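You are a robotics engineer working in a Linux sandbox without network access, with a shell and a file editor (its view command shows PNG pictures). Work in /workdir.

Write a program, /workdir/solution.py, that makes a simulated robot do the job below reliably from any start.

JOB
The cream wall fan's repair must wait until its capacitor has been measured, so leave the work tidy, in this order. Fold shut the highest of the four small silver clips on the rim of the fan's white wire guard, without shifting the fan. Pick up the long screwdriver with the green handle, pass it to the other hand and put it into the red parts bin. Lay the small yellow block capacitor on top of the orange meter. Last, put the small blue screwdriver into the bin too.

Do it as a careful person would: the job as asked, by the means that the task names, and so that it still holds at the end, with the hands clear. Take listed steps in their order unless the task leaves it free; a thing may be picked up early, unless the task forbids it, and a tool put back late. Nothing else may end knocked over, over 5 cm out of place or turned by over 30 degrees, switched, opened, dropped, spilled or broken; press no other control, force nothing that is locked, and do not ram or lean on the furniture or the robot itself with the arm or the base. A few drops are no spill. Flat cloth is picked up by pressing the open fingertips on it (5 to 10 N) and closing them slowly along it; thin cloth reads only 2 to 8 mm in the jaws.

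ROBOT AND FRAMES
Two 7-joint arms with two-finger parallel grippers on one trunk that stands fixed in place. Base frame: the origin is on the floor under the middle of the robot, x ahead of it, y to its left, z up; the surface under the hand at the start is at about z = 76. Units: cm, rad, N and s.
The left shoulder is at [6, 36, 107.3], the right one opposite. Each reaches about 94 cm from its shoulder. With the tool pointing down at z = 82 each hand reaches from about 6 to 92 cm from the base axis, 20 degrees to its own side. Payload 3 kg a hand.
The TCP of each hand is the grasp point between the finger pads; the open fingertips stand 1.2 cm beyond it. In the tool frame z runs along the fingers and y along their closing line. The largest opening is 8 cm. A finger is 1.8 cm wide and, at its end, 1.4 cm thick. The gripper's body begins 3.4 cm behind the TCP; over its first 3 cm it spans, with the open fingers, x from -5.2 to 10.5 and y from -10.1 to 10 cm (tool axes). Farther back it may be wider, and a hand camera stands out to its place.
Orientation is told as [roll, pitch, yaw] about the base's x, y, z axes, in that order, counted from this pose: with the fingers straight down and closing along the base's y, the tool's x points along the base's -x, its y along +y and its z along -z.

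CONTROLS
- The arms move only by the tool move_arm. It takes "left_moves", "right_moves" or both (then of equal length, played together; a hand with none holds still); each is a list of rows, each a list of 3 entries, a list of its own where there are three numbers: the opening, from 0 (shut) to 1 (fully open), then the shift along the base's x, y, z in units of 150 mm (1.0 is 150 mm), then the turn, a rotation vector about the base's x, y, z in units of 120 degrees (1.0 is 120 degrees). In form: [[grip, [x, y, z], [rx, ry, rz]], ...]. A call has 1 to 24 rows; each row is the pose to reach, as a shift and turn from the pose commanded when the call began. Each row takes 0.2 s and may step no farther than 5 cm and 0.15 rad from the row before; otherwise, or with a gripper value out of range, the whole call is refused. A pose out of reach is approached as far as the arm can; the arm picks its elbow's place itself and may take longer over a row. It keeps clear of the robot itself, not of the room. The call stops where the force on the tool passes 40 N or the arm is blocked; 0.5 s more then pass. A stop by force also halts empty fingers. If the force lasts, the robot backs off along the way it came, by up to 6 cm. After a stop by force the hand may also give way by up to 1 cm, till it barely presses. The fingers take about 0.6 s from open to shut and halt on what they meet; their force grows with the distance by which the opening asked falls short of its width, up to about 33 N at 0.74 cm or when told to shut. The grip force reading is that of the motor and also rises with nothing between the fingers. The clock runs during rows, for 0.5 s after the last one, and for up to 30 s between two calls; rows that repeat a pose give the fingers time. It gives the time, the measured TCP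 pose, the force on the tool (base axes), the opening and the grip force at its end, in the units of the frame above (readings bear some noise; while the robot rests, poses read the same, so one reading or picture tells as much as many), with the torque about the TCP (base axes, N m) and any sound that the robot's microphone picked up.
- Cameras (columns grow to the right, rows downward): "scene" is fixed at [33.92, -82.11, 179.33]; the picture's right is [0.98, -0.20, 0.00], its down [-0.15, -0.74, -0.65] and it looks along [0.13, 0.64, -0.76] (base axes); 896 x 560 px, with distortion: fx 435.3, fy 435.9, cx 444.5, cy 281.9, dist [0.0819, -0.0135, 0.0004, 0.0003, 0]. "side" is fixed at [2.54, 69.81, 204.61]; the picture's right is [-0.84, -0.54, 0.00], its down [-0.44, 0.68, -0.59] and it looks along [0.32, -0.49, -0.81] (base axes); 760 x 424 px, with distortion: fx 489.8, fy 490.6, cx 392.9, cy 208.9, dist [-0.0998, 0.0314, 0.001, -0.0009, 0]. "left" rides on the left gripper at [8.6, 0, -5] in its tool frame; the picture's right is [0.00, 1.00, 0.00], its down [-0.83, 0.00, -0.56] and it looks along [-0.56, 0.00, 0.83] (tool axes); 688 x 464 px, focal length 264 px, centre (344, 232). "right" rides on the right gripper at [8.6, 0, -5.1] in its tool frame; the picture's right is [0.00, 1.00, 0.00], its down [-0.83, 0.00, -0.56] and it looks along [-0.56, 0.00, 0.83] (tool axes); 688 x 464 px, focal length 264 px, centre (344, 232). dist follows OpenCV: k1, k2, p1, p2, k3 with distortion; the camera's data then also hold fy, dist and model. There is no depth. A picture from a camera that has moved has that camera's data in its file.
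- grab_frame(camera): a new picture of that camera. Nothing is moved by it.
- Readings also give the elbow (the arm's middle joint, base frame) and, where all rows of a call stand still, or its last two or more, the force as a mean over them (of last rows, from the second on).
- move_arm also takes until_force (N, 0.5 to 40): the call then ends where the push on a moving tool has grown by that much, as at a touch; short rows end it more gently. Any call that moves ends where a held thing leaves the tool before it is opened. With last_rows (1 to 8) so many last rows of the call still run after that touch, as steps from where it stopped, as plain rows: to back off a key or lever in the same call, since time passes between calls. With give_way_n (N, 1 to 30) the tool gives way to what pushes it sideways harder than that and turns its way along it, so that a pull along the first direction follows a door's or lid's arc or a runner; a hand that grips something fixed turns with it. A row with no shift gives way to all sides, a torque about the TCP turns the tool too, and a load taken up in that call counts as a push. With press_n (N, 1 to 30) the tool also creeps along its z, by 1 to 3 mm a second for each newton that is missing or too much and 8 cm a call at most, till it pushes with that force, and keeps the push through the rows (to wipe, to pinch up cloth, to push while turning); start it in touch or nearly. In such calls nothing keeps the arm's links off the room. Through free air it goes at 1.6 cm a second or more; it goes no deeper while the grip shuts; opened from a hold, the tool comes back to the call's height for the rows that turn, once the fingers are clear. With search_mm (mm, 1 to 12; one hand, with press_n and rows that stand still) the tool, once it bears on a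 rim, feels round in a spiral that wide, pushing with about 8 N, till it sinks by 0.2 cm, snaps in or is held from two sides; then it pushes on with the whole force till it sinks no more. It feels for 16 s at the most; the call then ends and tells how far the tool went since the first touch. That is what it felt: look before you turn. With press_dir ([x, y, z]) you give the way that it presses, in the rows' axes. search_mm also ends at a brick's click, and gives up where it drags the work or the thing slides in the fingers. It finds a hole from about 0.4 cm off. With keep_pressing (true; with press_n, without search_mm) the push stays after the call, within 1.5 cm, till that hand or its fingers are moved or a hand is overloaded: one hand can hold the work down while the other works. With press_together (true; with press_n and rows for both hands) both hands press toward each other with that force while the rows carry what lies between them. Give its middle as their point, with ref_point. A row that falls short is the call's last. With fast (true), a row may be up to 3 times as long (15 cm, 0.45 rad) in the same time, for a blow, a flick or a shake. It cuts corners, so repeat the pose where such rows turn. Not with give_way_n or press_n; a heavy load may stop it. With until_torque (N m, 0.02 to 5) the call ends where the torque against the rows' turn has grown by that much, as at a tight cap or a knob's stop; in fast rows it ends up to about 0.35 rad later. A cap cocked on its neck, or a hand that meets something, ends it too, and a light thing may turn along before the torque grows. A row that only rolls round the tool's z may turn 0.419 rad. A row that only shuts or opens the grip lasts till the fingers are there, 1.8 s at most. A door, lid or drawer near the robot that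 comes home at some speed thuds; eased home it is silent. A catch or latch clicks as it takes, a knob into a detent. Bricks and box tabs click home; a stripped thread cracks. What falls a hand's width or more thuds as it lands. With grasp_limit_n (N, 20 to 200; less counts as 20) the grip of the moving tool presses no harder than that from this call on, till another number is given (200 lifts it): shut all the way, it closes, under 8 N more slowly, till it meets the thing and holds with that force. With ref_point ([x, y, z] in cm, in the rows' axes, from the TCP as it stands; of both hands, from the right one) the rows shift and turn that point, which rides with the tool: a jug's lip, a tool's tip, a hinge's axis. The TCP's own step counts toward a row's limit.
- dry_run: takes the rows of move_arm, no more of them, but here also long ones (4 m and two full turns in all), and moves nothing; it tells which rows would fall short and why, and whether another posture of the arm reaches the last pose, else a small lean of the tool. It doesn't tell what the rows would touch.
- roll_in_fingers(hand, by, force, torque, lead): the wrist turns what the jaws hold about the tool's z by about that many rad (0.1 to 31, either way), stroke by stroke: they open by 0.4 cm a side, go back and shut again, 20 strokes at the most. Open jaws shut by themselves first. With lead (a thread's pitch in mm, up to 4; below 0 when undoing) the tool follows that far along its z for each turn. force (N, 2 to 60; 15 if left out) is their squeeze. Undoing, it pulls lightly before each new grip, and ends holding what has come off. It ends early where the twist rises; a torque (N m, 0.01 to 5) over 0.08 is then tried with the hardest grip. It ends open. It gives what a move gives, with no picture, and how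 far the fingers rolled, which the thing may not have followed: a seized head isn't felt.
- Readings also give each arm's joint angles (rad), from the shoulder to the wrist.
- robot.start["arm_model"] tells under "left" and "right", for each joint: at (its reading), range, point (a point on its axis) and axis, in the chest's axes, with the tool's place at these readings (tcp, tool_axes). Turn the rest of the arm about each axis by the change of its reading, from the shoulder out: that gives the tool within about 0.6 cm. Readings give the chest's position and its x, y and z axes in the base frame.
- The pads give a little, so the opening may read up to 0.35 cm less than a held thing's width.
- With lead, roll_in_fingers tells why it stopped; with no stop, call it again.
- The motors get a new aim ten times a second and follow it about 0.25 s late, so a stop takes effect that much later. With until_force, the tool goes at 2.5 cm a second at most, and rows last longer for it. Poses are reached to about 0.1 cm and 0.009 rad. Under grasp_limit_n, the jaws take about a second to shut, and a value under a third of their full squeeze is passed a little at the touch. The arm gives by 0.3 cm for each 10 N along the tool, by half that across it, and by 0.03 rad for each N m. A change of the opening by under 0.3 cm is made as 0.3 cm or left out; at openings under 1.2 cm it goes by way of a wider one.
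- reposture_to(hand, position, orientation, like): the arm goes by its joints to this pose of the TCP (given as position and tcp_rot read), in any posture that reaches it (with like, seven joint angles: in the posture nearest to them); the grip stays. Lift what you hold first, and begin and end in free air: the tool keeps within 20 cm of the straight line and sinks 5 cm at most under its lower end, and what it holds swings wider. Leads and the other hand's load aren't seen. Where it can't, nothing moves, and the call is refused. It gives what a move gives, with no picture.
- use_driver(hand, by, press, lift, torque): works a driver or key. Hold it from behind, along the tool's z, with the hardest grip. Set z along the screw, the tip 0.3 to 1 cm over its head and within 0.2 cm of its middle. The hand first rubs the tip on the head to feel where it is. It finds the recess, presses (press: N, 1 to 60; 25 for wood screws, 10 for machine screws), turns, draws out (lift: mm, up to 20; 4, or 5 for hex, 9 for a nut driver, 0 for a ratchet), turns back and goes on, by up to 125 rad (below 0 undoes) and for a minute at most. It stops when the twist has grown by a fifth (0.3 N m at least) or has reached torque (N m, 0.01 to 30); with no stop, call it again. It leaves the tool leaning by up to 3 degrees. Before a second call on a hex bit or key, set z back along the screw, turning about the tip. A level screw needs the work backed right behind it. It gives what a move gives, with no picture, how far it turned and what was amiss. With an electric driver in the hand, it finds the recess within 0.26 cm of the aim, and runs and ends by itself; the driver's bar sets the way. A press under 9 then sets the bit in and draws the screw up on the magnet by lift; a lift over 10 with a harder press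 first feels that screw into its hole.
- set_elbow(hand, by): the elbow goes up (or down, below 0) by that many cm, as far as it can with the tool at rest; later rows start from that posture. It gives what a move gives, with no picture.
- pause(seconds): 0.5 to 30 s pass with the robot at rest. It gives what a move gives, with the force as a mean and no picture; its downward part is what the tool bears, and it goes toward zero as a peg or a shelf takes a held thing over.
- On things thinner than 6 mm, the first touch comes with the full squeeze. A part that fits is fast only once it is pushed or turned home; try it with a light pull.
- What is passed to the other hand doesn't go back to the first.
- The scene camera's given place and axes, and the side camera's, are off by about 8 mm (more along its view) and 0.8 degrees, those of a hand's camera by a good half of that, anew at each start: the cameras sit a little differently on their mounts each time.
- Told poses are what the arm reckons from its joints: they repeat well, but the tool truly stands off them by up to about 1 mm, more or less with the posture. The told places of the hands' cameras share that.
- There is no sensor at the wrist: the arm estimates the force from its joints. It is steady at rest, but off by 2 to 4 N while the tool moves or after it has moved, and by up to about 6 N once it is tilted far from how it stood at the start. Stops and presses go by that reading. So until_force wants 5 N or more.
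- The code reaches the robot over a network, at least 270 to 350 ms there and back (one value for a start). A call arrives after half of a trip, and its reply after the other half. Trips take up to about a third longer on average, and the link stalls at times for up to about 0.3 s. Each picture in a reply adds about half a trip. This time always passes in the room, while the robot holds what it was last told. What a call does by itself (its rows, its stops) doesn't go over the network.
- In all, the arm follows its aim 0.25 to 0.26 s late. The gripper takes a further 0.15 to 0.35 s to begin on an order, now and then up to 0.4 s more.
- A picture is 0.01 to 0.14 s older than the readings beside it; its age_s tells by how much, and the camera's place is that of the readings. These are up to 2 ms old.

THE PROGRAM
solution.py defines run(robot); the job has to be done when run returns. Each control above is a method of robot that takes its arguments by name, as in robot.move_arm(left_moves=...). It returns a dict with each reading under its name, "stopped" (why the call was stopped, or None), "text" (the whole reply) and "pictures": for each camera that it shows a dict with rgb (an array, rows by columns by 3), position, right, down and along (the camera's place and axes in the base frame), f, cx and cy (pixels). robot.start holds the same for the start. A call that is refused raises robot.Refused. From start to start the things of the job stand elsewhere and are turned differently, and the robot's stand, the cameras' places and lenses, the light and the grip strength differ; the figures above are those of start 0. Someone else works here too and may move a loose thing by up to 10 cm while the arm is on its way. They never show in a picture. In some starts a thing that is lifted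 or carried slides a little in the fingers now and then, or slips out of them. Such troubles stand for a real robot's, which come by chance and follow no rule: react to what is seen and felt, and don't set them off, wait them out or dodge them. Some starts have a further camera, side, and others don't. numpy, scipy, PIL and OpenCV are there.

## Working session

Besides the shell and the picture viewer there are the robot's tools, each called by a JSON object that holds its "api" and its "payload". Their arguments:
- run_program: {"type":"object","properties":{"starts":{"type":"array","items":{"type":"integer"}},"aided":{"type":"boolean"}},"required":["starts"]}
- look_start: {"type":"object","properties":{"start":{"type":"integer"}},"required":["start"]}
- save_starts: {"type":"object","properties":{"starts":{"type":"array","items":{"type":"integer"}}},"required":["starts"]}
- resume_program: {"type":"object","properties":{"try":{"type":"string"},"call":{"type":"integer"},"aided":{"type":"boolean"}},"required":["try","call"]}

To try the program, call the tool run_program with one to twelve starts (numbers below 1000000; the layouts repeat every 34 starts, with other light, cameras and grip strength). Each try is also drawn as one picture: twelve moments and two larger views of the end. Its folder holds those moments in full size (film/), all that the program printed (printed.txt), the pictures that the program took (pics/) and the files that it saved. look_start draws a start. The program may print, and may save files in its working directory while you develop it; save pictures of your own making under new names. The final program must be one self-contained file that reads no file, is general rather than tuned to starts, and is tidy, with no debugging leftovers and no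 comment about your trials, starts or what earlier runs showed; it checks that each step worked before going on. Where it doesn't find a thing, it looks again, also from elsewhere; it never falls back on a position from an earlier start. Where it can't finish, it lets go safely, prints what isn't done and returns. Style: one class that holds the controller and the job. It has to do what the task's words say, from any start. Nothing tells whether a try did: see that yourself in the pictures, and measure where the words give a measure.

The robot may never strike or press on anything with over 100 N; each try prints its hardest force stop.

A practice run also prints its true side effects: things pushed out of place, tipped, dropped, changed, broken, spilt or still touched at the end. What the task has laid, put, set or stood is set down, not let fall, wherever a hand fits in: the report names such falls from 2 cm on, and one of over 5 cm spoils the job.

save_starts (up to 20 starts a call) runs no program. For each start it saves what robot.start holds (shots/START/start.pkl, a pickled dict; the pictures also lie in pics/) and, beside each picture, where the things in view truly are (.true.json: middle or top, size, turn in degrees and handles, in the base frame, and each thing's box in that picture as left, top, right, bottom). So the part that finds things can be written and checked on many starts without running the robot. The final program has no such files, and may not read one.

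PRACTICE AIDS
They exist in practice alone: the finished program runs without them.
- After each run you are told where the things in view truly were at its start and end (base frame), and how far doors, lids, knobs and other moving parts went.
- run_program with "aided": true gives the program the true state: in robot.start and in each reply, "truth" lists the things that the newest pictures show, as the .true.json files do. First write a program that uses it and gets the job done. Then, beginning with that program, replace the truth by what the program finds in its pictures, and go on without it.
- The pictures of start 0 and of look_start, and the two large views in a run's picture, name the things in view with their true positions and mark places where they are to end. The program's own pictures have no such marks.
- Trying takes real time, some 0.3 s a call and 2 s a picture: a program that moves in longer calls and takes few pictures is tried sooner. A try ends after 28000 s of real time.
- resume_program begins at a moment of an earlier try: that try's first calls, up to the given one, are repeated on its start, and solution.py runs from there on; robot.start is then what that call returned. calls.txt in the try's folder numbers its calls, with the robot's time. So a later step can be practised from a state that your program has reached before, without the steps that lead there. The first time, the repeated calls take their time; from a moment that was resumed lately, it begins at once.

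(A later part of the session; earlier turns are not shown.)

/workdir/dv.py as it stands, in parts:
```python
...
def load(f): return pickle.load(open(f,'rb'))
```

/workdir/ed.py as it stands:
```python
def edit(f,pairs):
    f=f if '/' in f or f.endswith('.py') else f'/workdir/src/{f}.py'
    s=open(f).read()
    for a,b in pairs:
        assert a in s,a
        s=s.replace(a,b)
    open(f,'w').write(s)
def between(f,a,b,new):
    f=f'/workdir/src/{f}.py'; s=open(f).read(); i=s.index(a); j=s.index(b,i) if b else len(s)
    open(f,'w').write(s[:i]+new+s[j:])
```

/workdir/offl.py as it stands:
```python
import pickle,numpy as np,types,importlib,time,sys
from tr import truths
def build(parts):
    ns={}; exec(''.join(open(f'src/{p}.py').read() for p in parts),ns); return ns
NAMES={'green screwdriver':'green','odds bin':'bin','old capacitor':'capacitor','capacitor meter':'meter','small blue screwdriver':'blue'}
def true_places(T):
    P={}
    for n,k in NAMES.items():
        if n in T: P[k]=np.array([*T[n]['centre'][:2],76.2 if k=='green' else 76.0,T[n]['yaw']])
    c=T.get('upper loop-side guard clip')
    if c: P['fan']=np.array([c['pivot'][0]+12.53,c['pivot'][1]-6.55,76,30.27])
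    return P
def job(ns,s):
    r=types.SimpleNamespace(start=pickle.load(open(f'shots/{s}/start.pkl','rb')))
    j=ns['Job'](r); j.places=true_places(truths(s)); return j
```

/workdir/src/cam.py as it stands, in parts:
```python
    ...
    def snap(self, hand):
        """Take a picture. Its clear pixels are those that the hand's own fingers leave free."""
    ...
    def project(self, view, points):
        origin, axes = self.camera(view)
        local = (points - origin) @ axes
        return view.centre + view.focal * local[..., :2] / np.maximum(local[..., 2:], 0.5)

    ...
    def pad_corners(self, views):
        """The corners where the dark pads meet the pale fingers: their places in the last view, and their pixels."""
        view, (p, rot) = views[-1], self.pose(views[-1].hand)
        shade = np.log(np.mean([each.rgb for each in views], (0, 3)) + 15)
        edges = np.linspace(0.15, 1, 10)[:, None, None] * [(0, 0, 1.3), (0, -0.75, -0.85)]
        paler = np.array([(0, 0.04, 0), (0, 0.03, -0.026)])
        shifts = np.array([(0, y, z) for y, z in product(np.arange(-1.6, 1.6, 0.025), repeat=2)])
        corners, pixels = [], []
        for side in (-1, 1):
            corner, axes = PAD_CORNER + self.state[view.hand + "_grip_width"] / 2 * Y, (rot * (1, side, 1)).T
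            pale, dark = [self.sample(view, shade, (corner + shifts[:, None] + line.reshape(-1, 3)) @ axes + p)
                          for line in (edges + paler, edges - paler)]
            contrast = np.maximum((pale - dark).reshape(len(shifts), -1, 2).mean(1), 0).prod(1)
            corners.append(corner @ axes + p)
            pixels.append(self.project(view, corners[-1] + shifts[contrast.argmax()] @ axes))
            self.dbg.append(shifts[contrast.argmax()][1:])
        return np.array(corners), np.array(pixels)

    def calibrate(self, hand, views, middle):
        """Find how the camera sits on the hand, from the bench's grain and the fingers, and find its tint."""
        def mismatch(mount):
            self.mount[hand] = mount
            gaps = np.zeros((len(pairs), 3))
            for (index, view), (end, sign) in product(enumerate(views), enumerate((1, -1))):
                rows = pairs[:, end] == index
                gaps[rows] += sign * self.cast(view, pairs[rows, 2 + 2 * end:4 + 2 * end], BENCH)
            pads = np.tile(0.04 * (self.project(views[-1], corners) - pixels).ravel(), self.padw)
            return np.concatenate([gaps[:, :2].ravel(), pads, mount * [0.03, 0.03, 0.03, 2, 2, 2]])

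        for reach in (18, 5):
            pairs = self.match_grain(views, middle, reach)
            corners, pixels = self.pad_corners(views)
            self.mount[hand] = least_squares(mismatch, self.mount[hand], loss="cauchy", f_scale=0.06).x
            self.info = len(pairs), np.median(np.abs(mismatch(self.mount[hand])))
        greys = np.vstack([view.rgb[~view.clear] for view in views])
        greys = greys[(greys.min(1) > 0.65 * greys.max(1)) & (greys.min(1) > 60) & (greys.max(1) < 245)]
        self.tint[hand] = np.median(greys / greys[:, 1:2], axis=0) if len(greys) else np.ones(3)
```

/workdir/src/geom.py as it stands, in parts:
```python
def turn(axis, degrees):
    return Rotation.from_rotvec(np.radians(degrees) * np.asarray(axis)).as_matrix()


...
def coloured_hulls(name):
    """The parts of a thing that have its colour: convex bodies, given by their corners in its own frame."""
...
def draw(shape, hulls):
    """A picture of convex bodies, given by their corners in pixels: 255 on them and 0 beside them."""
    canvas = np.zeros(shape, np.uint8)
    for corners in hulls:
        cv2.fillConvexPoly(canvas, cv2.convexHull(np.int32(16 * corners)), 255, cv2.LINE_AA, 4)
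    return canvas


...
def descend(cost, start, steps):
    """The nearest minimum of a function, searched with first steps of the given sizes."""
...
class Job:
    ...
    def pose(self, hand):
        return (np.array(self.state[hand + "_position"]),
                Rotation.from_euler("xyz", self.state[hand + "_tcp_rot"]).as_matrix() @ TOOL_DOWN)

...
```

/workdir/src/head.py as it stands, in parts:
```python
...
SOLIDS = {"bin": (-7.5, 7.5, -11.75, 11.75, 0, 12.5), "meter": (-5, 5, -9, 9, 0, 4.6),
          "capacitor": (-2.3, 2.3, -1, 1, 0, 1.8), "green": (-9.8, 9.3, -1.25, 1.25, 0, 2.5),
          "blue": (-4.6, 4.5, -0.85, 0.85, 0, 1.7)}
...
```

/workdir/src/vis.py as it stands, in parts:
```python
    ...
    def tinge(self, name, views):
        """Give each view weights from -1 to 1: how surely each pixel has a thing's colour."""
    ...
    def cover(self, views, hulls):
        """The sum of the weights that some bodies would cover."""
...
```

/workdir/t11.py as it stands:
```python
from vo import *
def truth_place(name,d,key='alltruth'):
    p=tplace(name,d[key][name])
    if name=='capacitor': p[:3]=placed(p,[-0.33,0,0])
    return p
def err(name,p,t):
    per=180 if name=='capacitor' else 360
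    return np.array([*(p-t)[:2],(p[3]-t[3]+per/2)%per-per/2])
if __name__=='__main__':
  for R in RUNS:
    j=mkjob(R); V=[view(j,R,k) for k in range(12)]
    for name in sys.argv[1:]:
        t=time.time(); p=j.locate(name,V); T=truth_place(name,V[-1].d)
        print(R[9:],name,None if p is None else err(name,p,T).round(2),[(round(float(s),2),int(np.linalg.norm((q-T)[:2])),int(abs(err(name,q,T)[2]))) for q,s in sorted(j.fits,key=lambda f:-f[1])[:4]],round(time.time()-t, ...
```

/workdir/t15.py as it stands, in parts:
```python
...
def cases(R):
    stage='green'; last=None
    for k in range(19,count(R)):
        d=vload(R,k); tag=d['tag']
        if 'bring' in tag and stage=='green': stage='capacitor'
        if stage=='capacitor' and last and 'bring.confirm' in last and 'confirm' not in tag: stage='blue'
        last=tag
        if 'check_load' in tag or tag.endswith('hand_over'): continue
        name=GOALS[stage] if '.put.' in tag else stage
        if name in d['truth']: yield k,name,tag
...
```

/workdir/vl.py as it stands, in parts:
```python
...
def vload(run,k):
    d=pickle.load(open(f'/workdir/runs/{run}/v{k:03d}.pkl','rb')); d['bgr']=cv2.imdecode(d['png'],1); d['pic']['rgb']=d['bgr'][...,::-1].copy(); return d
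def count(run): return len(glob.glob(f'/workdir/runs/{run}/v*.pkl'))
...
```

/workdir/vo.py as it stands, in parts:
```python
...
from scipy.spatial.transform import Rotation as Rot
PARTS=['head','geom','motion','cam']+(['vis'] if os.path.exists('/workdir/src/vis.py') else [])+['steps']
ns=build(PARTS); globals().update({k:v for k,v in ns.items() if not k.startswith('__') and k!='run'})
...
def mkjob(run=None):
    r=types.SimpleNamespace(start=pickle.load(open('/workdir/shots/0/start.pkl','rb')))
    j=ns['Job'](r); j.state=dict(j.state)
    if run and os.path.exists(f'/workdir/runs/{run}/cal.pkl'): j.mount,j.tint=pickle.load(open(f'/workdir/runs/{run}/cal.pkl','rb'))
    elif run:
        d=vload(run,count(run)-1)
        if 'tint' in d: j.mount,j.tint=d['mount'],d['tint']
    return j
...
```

```bash
cd /workdir && python3 - <<'EOF'
from ed import *
edit('cam',[("self.padw","40"),("            self.dbg.append(shifts[contrast.argmax()][1:])\n",""),("            self.info = len(pairs), np.median(np.abs(mismatch(self.mount[hand])))\n","")])
open('/workdir/src/vis.py','a').write('''
    def check_load(self, hand, *other_cameras):
        """See how a load lies in the fingers, where it can slide and swivel. Tells whether it lies as before."""
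        load, (p, rot) = self.held[hand], self.pose(hand)
        views = [self.snap(camera) for camera in (hand, *other_cameras)]
        views[0].clear[:] = True
        self.tinge(load.name, views)
        hulls = coloured_hulls(load.name) @ load.axes.T + load.origin
        area = 1 + sum(np.count_nonzero(draw(view.clear.shape, self.project(view, hulls @ rot.T + p)))
                       for view in views)

        def cost(change):
            moved = hulls @ turn(Y, change[1]).T + change * (1, 0, 1)
            aside = (load.origin @ turn(Y, change[1]).T + change * (1, 0, 1)) @ turn(Y, change[1]) @ load.axes[:, 2]
            return (-self.cover(views, moved @ rot.T + p) / area + 0.01 * np.linalg.norm(change * (1, 0.1, 1))
                    + 0.02 * (aside - load.origin @ load.axes[:, 2]) ** 2)

        change = min((descend(cost, swivel * Y, (0.5, 6, 0.5)) for swivel in range(-60, 61, 20)), key=cost)
        self.info = change, cost(change), cost(0 * Y)
        load.axes = turn(Y, change[1]) @ load.axes
        load.origin = turn(Y, change[1]) @ load.origin + change * (1, 0, 1)
        return np.linalg.norm(change * (1, 0.1, 1)) < 0.6
''')
EOF
cat > t19.py <<'EOF'
from t11 import *
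def truechange(d,hand):
    l=types.SimpleNamespace(**d['held'][hand]); t=d['alltruth'][l.name]; p,R=d['poses'][hand]
    c=(np.array(t['centre'])-p)@R
    return l,c,t
def report(j,hand,d):
    l=j.held[hand]; t=d['alltruth'][l.name]; p,R=d['poses'][hand]
    c=l.origin+l.axes@[0,0,SOLIDS[l.name][5]/2]; a=R@l.axes[:,0]
    return ((np.array(t['centre'])-p)@R-c).round(1).tolist(),'el %.0f tilt %s'%(np.degrees(np.arcsin(a[2])),t['tilt'])
if __name__=='__main__':
  for R in sys.argv[1:]:
    j=mkjob(R); n=0
    for k in range(19,count(R)):
        d=vload(R,k)
        if 'check_load' not in d['tag'] or d['hand'] not in d['held']: continue
        n+=1
        if n>7: break
        ks=[k]; nx=vload(R,k+1) if k+1<count(R) else d
        if 'check_load' in nx['tag'] and nx['hand'] not in nx['held']: ks.append(k+1)
        V={v.hand:v for v in [view(j,R,i) for i in ks]}; snap=j.snap; j.snap=lambda c:V[c]
        b=report(j,d['hand'],d); t=time.time(); j.check_load(*V); del j.snap
        print(R[9:],k,len(ks),j.held[d['hand']].name,'before',*b,'| change',j.info[0].round(1),'%.2f %.2f'%j.info[1:],'after',*report(j,d['hand'],d))
EOF
python3 t19.py 010_start0 010_start6 010_start7 010_start15 010_start19 010_start29
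```

```text
0 22 1 green before [-0.1, -0.1, -0.0] el 0 tilt 0 | change [ 0.1 -0.9 -0.1] -0.96 -0.95 after [-0.1, -0.1, 0.0] el -1 tilt 0
0 23 2 green before [-0.1, -0.1, 0.1] el 0 tilt 45 | change [ 0.  -0.1  0.1] -0.89 -0.87 after [-0.1, -0.1, -0.0] el 0 tilt 45
0 26 1 green before [-0.0, 0.1, -0.1] el 33 tilt 90 | change [-0.1 -1.1  0. ] -0.96 -0.92 after [0.2, 0.1, -0.3] el 34 tilt 90
0 36 1 capacitor before [0.0, 0.0, 0.1] el 0 tilt 0 | change [0.2 4.6 0.1] -0.84 -0.71 after [-0.3, 0.0, -0.0] el -5 tilt 0
0 43 1 blue before [0.0, 0.0, 0.0] el -18 tilt 19 | change [ 0.4  9.3 -0.4] -0.57 -0.51 after [-0.4, 0.0, -0.1] el -27 tilt 19
6 22 1 green before [-0.1, 0.0, 0.0] el -0 tilt 0 | change [ 0.1 -2.6 -0.1] -0.94 -0.94 after [0.0, 0.0, -0.1] el -3 tilt 0
6 23 2 green before [-0.2, -0.1, 0.3] el 0 tilt 20 | change [-0.1 -2.5  0.2] -0.87 -0.84 after [0.0, -0.1, -0.0] el -2 tilt 20
6 26 1 green before [-0.5, -0.0, 0.7] el 33 tilt 90 | change [-0.2 -4.5  0.3] -0.94 -0.79 after [0.1, -0.0, -0.1] el 37 tilt 90
6 33 1 capacitor before [-0.2, -0.1, 0.1] el 0 tilt 3 | change [-0.2  0.8  0.5] -0.78 -0.63 after [-0.0, -0.1, -0.4] el -1 tilt 3
6 40 1 blue before [-0.1, -0.0, 0.2] el -8 tilt 13 | change [-0.1  3.5  0.3] -0.70 -0.60 after [0.0, -0.0, -0.3] el -12 tilt 13
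7 22 1 green before [0.0, -0.0, -0.0] el -0 tilt 0 | change [ 0.2 -0.5 -0. ] -0.94 -0.93 after [-0.2, -0.0, -0.1] el -1 tilt 0
7 23 2 green before [-0.3, -0.0, 0.3] el 0 tilt 20 | change [ 0.  -1.8  0.2] -0.84 -0.81 after [-0.2, -0.0, 0.0] el -2 tilt 20
7 26 1 green before [-0.1, 0.0, -0.1] el 32 tilt 90 | change [-0.1 -0.8  0. ] -0.94 -0.92 after [0.1, 0.0, -0.2] el 33 tilt 90
7 33 1 capacitor before [-0.0, -0.0, 0.1] el 0 tilt 0 | change [ 0.4  9.5 -0.1] -0.59 -0.46 after [-0.6, -0.0, 0.2] el -9 tilt 0
7 36 1 capacitor before [-0.1, -0.0, 0.0] el 0 tilt 0 | change [ 0.4  8.3 -0. ] -0.59 -0.46 after [-0.6, -0.0, 0.1] el -8 tilt 0
7 43 1 blue before [-0.1, -0.0, 0.0] el -28 tilt 29 | change [ 0.8 29.4 -0.5] -0.50 -0.34 after [-1.5, -0.0, -0.9] el -57 tilt 29
7 46 1 blue before [-0.0, -0.1, -0.0] el -28 tilt 28 | change [ 0.9 28.8 -0.6] -0.51 -0.36 after [-1.5, -0.1, -0.9] el -56 tilt 28
15 22 1 green before [-0.1, -0.0, 0.1] el -0 tilt 0 | change [ 0.1 -0.7 -0.1] -0.96 -0.95 after [-0.2, -0.0, 0.1] el -1 tilt 0
15 23 2 green before [-0.1, 0.0, 0.1] el 0 tilt 20 | change [ 0. -1.  0.] -0.90 -0.89 after [-0.0, 0.0, 0.0] el -1 tilt 20
15 26 1 green before [0.1, 0.0, -0.1] el 33 tilt 90 | change [ 0.  -1.3  0.1] -0.91 -0.90 after [0.1, 0.0, -0.4] el 34 tilt 90
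15 36 1 capacitor before [-0.1, -0.0, 0.1] el 0 tilt 2 | change [-0.1  0.8  0.6] -0.65 -0.48 after [-0.0, -0.0, -0.4] el -1 tilt 2
15 43 1 blue before [-0.5, 0.0, 0.1] el -41 tilt 42 | change [-0.5  2.8  0.2] -0.56 -0.48 after [-0.1, 0.0, -0.2] el -44 tilt 42
15 46 1 blue before [-0.5, 0.1, 0.1] el -41 tilt 41 | change [-0.5  2.4  0.2] -0.59 -0.51 after [0.0, 0.1, -0.2] el -43 tilt 41
15 49 1 blue before [-0.5, 0.0, 0.1] el -41 tilt 41 | change [-0.6  2.1  0.2] -0.58 -0.50 after [0.0, 0.0, -0.2] el -43 tilt 41
19 22 1 green before [-0.0, -0.0, -0.0] el -0 tilt 0 | change [ 0.1 -1.2  0. ] -0.95 -0.94 after [-0.1, -0.0, -0.2] el -1 tilt 0
19 23 2 green before [-0.1, -0.1, 0.0] el -0 tilt 45 | change [0.1 0.4 0. ] -0.80 -0.79 after [-0.1, -0.1, 0.0] el 0 tilt 45
19 26 1 green before [0.0, 0.0, 0.0] el 33 tilt 90 | change [ 0.  -0.3  0.1] -0.91 -0.91 after [0.0, 0.0, -0.1] el 33 tilt 90
19 33 1 capacitor before [0.4, 0.4, 0.0] el -0 tilt 4 | change [-0.5  3.7  0.7] -0.52 -0.36 after [0.8, 0.4, -0.6] el -0 tilt 4
19 40 1 blue before [-0.3, -0.1, -0.1] el -18 tilt 19 | change [-0.3  0.5  0.2] -0.73 -0.71 after [-0.0, -0.1, -0.3] el -19 tilt 19
29 22 1 green before [-0.0, 0.1, 0.1] el 0 tilt 1 | change [-0.  -1.1 -0.1] -0.94 -0.92 after [0.1, 0.1, 0.0] el -1 tilt 1
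29 23 2 green before [-0.2, 0.2, 0.4] el -0 tilt 20 | change [-0.1 -1.4  0. ] -0.87 -0.85 after [0.0, 0.2, 0.2] el -1 tilt 20
29 26 1 green before [-0.6, 0.0, 0.8] el 33 tilt 90 | change [-0.2 -6.6  0.5] -0.87 -0.71 after [0.2, 0.0, -0.4] el 39 tilt 90
29 36 1 capacitor before [0.1, -0.0, -0.1] el -0 tilt 0 | change [-0.1  2.6  0.3] -0.62 -0.53 after [0.2, -0.0, -0.4] el -3 tilt 0
29 43 1 blue before [-0.1, -0.0, -0.0] el -18 tilt 19 | change [-0.3  2.6  0.1] -0.57 -0.54 after [0.2, -0.0, -0.3] el -21 tilt 19
```

```bash
cd /workdir && for s in 2 4; do grep -n -B7 -A2 "left the" runs/010_start$s/printed.txt | head -12 | cut -c1-190; echo; done; cat fake.py | head -70; cat fk.sh
```

```text
60-  99 pick/m r [82.6, -16.4, 78.0] F[2.0, -2.0, 2.0] w2.34 g42 q[0.1, 1.0, 0.1, 1.4, -0.4, 0.2, -2.8] 
61-  101 pick/m r [82.6, -16.4, 81.0] F[2.0, -1.0, -1.0] w2.34 g42 q[0.1, 1.0, 0.1, 1.5, -0.4, 0.2, -2.8] 
62-  103 pick/m r [82.6, -16.4, 92.0] F[1.0, -1.0, -0.0] w2.34 g42 q[0.1, 0.7, 0.2, 1.6, -0.4, 0.3, -2.8] 
63-  [pic 22 right stow_green.hand_over.check_load]
64-  load green believed [ 88.2 -15.3  91.4] yaw 11 el -0 true [88.1, -15.3, 91.5] 11.0 0
65-  108 travel/m r [82.6, -16.4, 105.0] F[1.0, -1.0, -0.0] w2.34 g42 q[0.0, 0.6, 0.3, 1.5, -0.3, 0.6, -2.9] 
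66-  111 travel/r r [52.4, 26.4, 105.0] F[2.0, -2.0, 0.0] w2.34 g42 q[0.9, 0.5, 0.0, 1.7, -0.3, 0.4, -2.0] 
67:  113 travel/m r [52.5, 26.4, 92.8] F[2.0, -2.0, 2.0] w0.0 g31 q[1.0, 0.7, -0.1, 1.7, -0.4, 0.2, -1.9] stopped in row 5 (right hand): the held thing left the tool; heard: thud
68:Trying to pass the green screwdriver over and put it in the bin: the green left the right hand.
69-  115 back_off/m l [30.0, 78.0, 124.0] F[0.0, -1.0, -0.0] w1.51 g0 q[-1.1, -0.2, 0.0, 1.9, 0.0, 1.5, -1.1] 
70-  116 back_off/m r [52.5, 26.4, 92.8] F[3.0, -2.0, 0.0] w1.51 g0 q[1.0, 0.7, -0.1, 1.7, -0.4, 0.2, -1.9] 

60-  [pic 21 right stow_green.pick.still_there]
61-  105 pick/m r [77.6, -21.4, 78.0] F[2.0, -2.0, -0.0] w2.35 g30 q[0.1, 0.9, 0.0, 1.7, -0.5, -0.0, -2.7] 
62-  107 pick/m r [77.6, -21.4, 81.0] F[2.0, -1.0, -1.0] w2.35 g30 q[0.1, 0.8, 0.1, 1.8, -0.4, 0.0, -2.8] 
63-  108 pick/m r [77.5, -21.4, 92.0] F[2.0, -2.0, -1.0] w2.35 g30 q[-0.0, 0.6, 0.2, 1.9, -0.4, 0.2, -2.8] 
64-  [pic 22 right stow_green.hand_over.check_load]
65-  load green believed [ 83.1 -20.3  91.4] yaw 11 el -0 true [83.2, -20.3, 91.4] 11.0 0
66-  114 travel/m r [77.6, -21.5, 105.0] F[2.0, -1.0, -2.0] w2.35 g30 q[-0.1, 0.4, 0.3, 1.8, -0.2, 0.5, -3.0] 
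67:  118 travel/r r [45.9, 23.4, 104.7] F[2.0, -1.0, -0.0] w0.0 g21 q[0.9, 0.3, 0.0, 1.9, -1.2, 0.4, -0.7] stopped (right hand): the held thing left the tool; the comm heard: thud
68:Trying to pass the green screwdriver over and put it in the bin: the green left the right hand.
69-  120 back_off/m l [30.0, 78.0, 124.0] F[1.0, 0.0, 0.0] w1.51 g0 q[-1.1, -0.2, 0.0, 1.9, 0.0, 1.5, -1.1] 
70-  121 back_off/m r [46.2, 23.2, 104.6] F[3.0, -2.0, -0.0] w1.51 g0 q[0.9, 0.3, 0.0, 1.9, -1.1, 0.4, -0.7] 

from offl import *
import copy,io,contextlib
from scipy.spatial.transform import Rotation
def sim(ns,s,verbose=False):
    TD=ns['TOOL_DOWN']
    class R:
        class Refused(Exception): pass
        def __init__(r): r.start=pickle.load(open(f'shots/{s}/start.pkl','rb')); r.st={k:v for k,v in r.start.items()}; r.st['stopped']=None; r.st['text']='click'; r.minroom=99
        def setq(r,h,q):
            t,Q,_,_=r.j.chain(h,q[None]); r.st=dict(r.st); r.st[h+'_joint angles']=q.tolist(); r.st[h+'_position']=t[0].tolist(); r.st[h+'_tcp_rot']=Rotation.from_matrix(Q[0]@TD).as_euler('xyz').tolist()
        def reposture_to(r,hand,position,orientation,like):
            r.setq(hand,np.array(like)); r.st['stopped']=None; return r.st
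        def move_arm(r,left_moves=None,right_moves=None,**k):
            h='left' if left_moves else 'right'; row=(left_moves or right_moves)[-1]; p,Q=r.j.pose(h)
            q,c=r.j.solve(h,(p+np.array(row[1])*15)[None],(Rotation.from_rotvec(np.array(row[2])*np.radians(120)).as_matrix()@Q)[None],r.j.joints(h))
            if not np.isfinite(c[0]): print('UNREACH',h,p)
            r.setq(h,q[0]); r.st[h+'_grip_width']=max(row[0]*8,1.0); r.st['stopped']=None
            if k.get('until_force')==7 and r.j.held[h].name=='capacitor': r.st['stopped']='force'
            return r.st
    class J(ns['Job']):
        def snap(j,h): return None
        def calibrate(j,*a): pass
        def locate(j,name,v,near=None): return TP[name].copy()
        def check_load(j,*a): return True
        def confirm(j,*a): pass
        def plan_grasp(j,name,hand):
            g=super().plan_grasp(name,hand)
            if sys._getframe(1).f_code.co_name!='pick' or not np.isfinite(g.cost): return g
            e=Rotation.from_matrix(ns['turn'](ns['UP'],-j.places[name][3])@g.rot@TD).as_euler('ZYX',degrees=True)
            print(name[:3],hand[0],e[:2].round(),'cost %.1f'%g.cost,end=' | '); return g
        def choose(j,hand,o,*a,**k):
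            b=super().choose(hand,o,*a,**k)
            if sys._getframe(1).f_code.co_name=='put': print('put %.1f'%b.cost,end=' | ')
            if sys._getframe(2).f_code.co_name=='shut_clip': print('v%.1f'%b.cost,end=' ')
            return b
        def release(j,hand,w):
            if hand=='right' and len(j.held)==2:
                p,Q=j.pose(hand); d=Q@j.held[hand].axes[:,0]; print('HO',p.round(),'hd %.0f'%np.degrees(np.arctan2(d[1],d[0])),end=' | ')
            super().release(hand,w)
    TP=true_places(truths(s)); r=R(); r.j=J(r); t=time.time(); print(s,end=': '); r.j.run(); print('   %.1fs'%(time.time()-t))
if __name__=='__main__':
    ns=build(['head','geom','motion','steps'])
    for s in [int(a) for a in sys.argv[1:]] or range(34): sim(ns,s)
#!/bin/bash
A=(); B=(); i=0; for s in "$@"; do if (( i%2 )); then B+=($s); else A+=($s); fi; i=$((i+1)); done
OMP_NUM_THREADS=1 python3 fake.py ${A[@]} > /tmp/f1.txt & OMP_NUM_THREADS=1 python3 fake.py ${B[@]} > /tmp/f2.txt; wait
cat /tmp/f1.txt /tmp/f2.txt | tr -d '\n' | sed 's/\([0-9]\)s\([0-9]*:\)/\1s\n\2/g' | cut -c1-330 | sort -n
```

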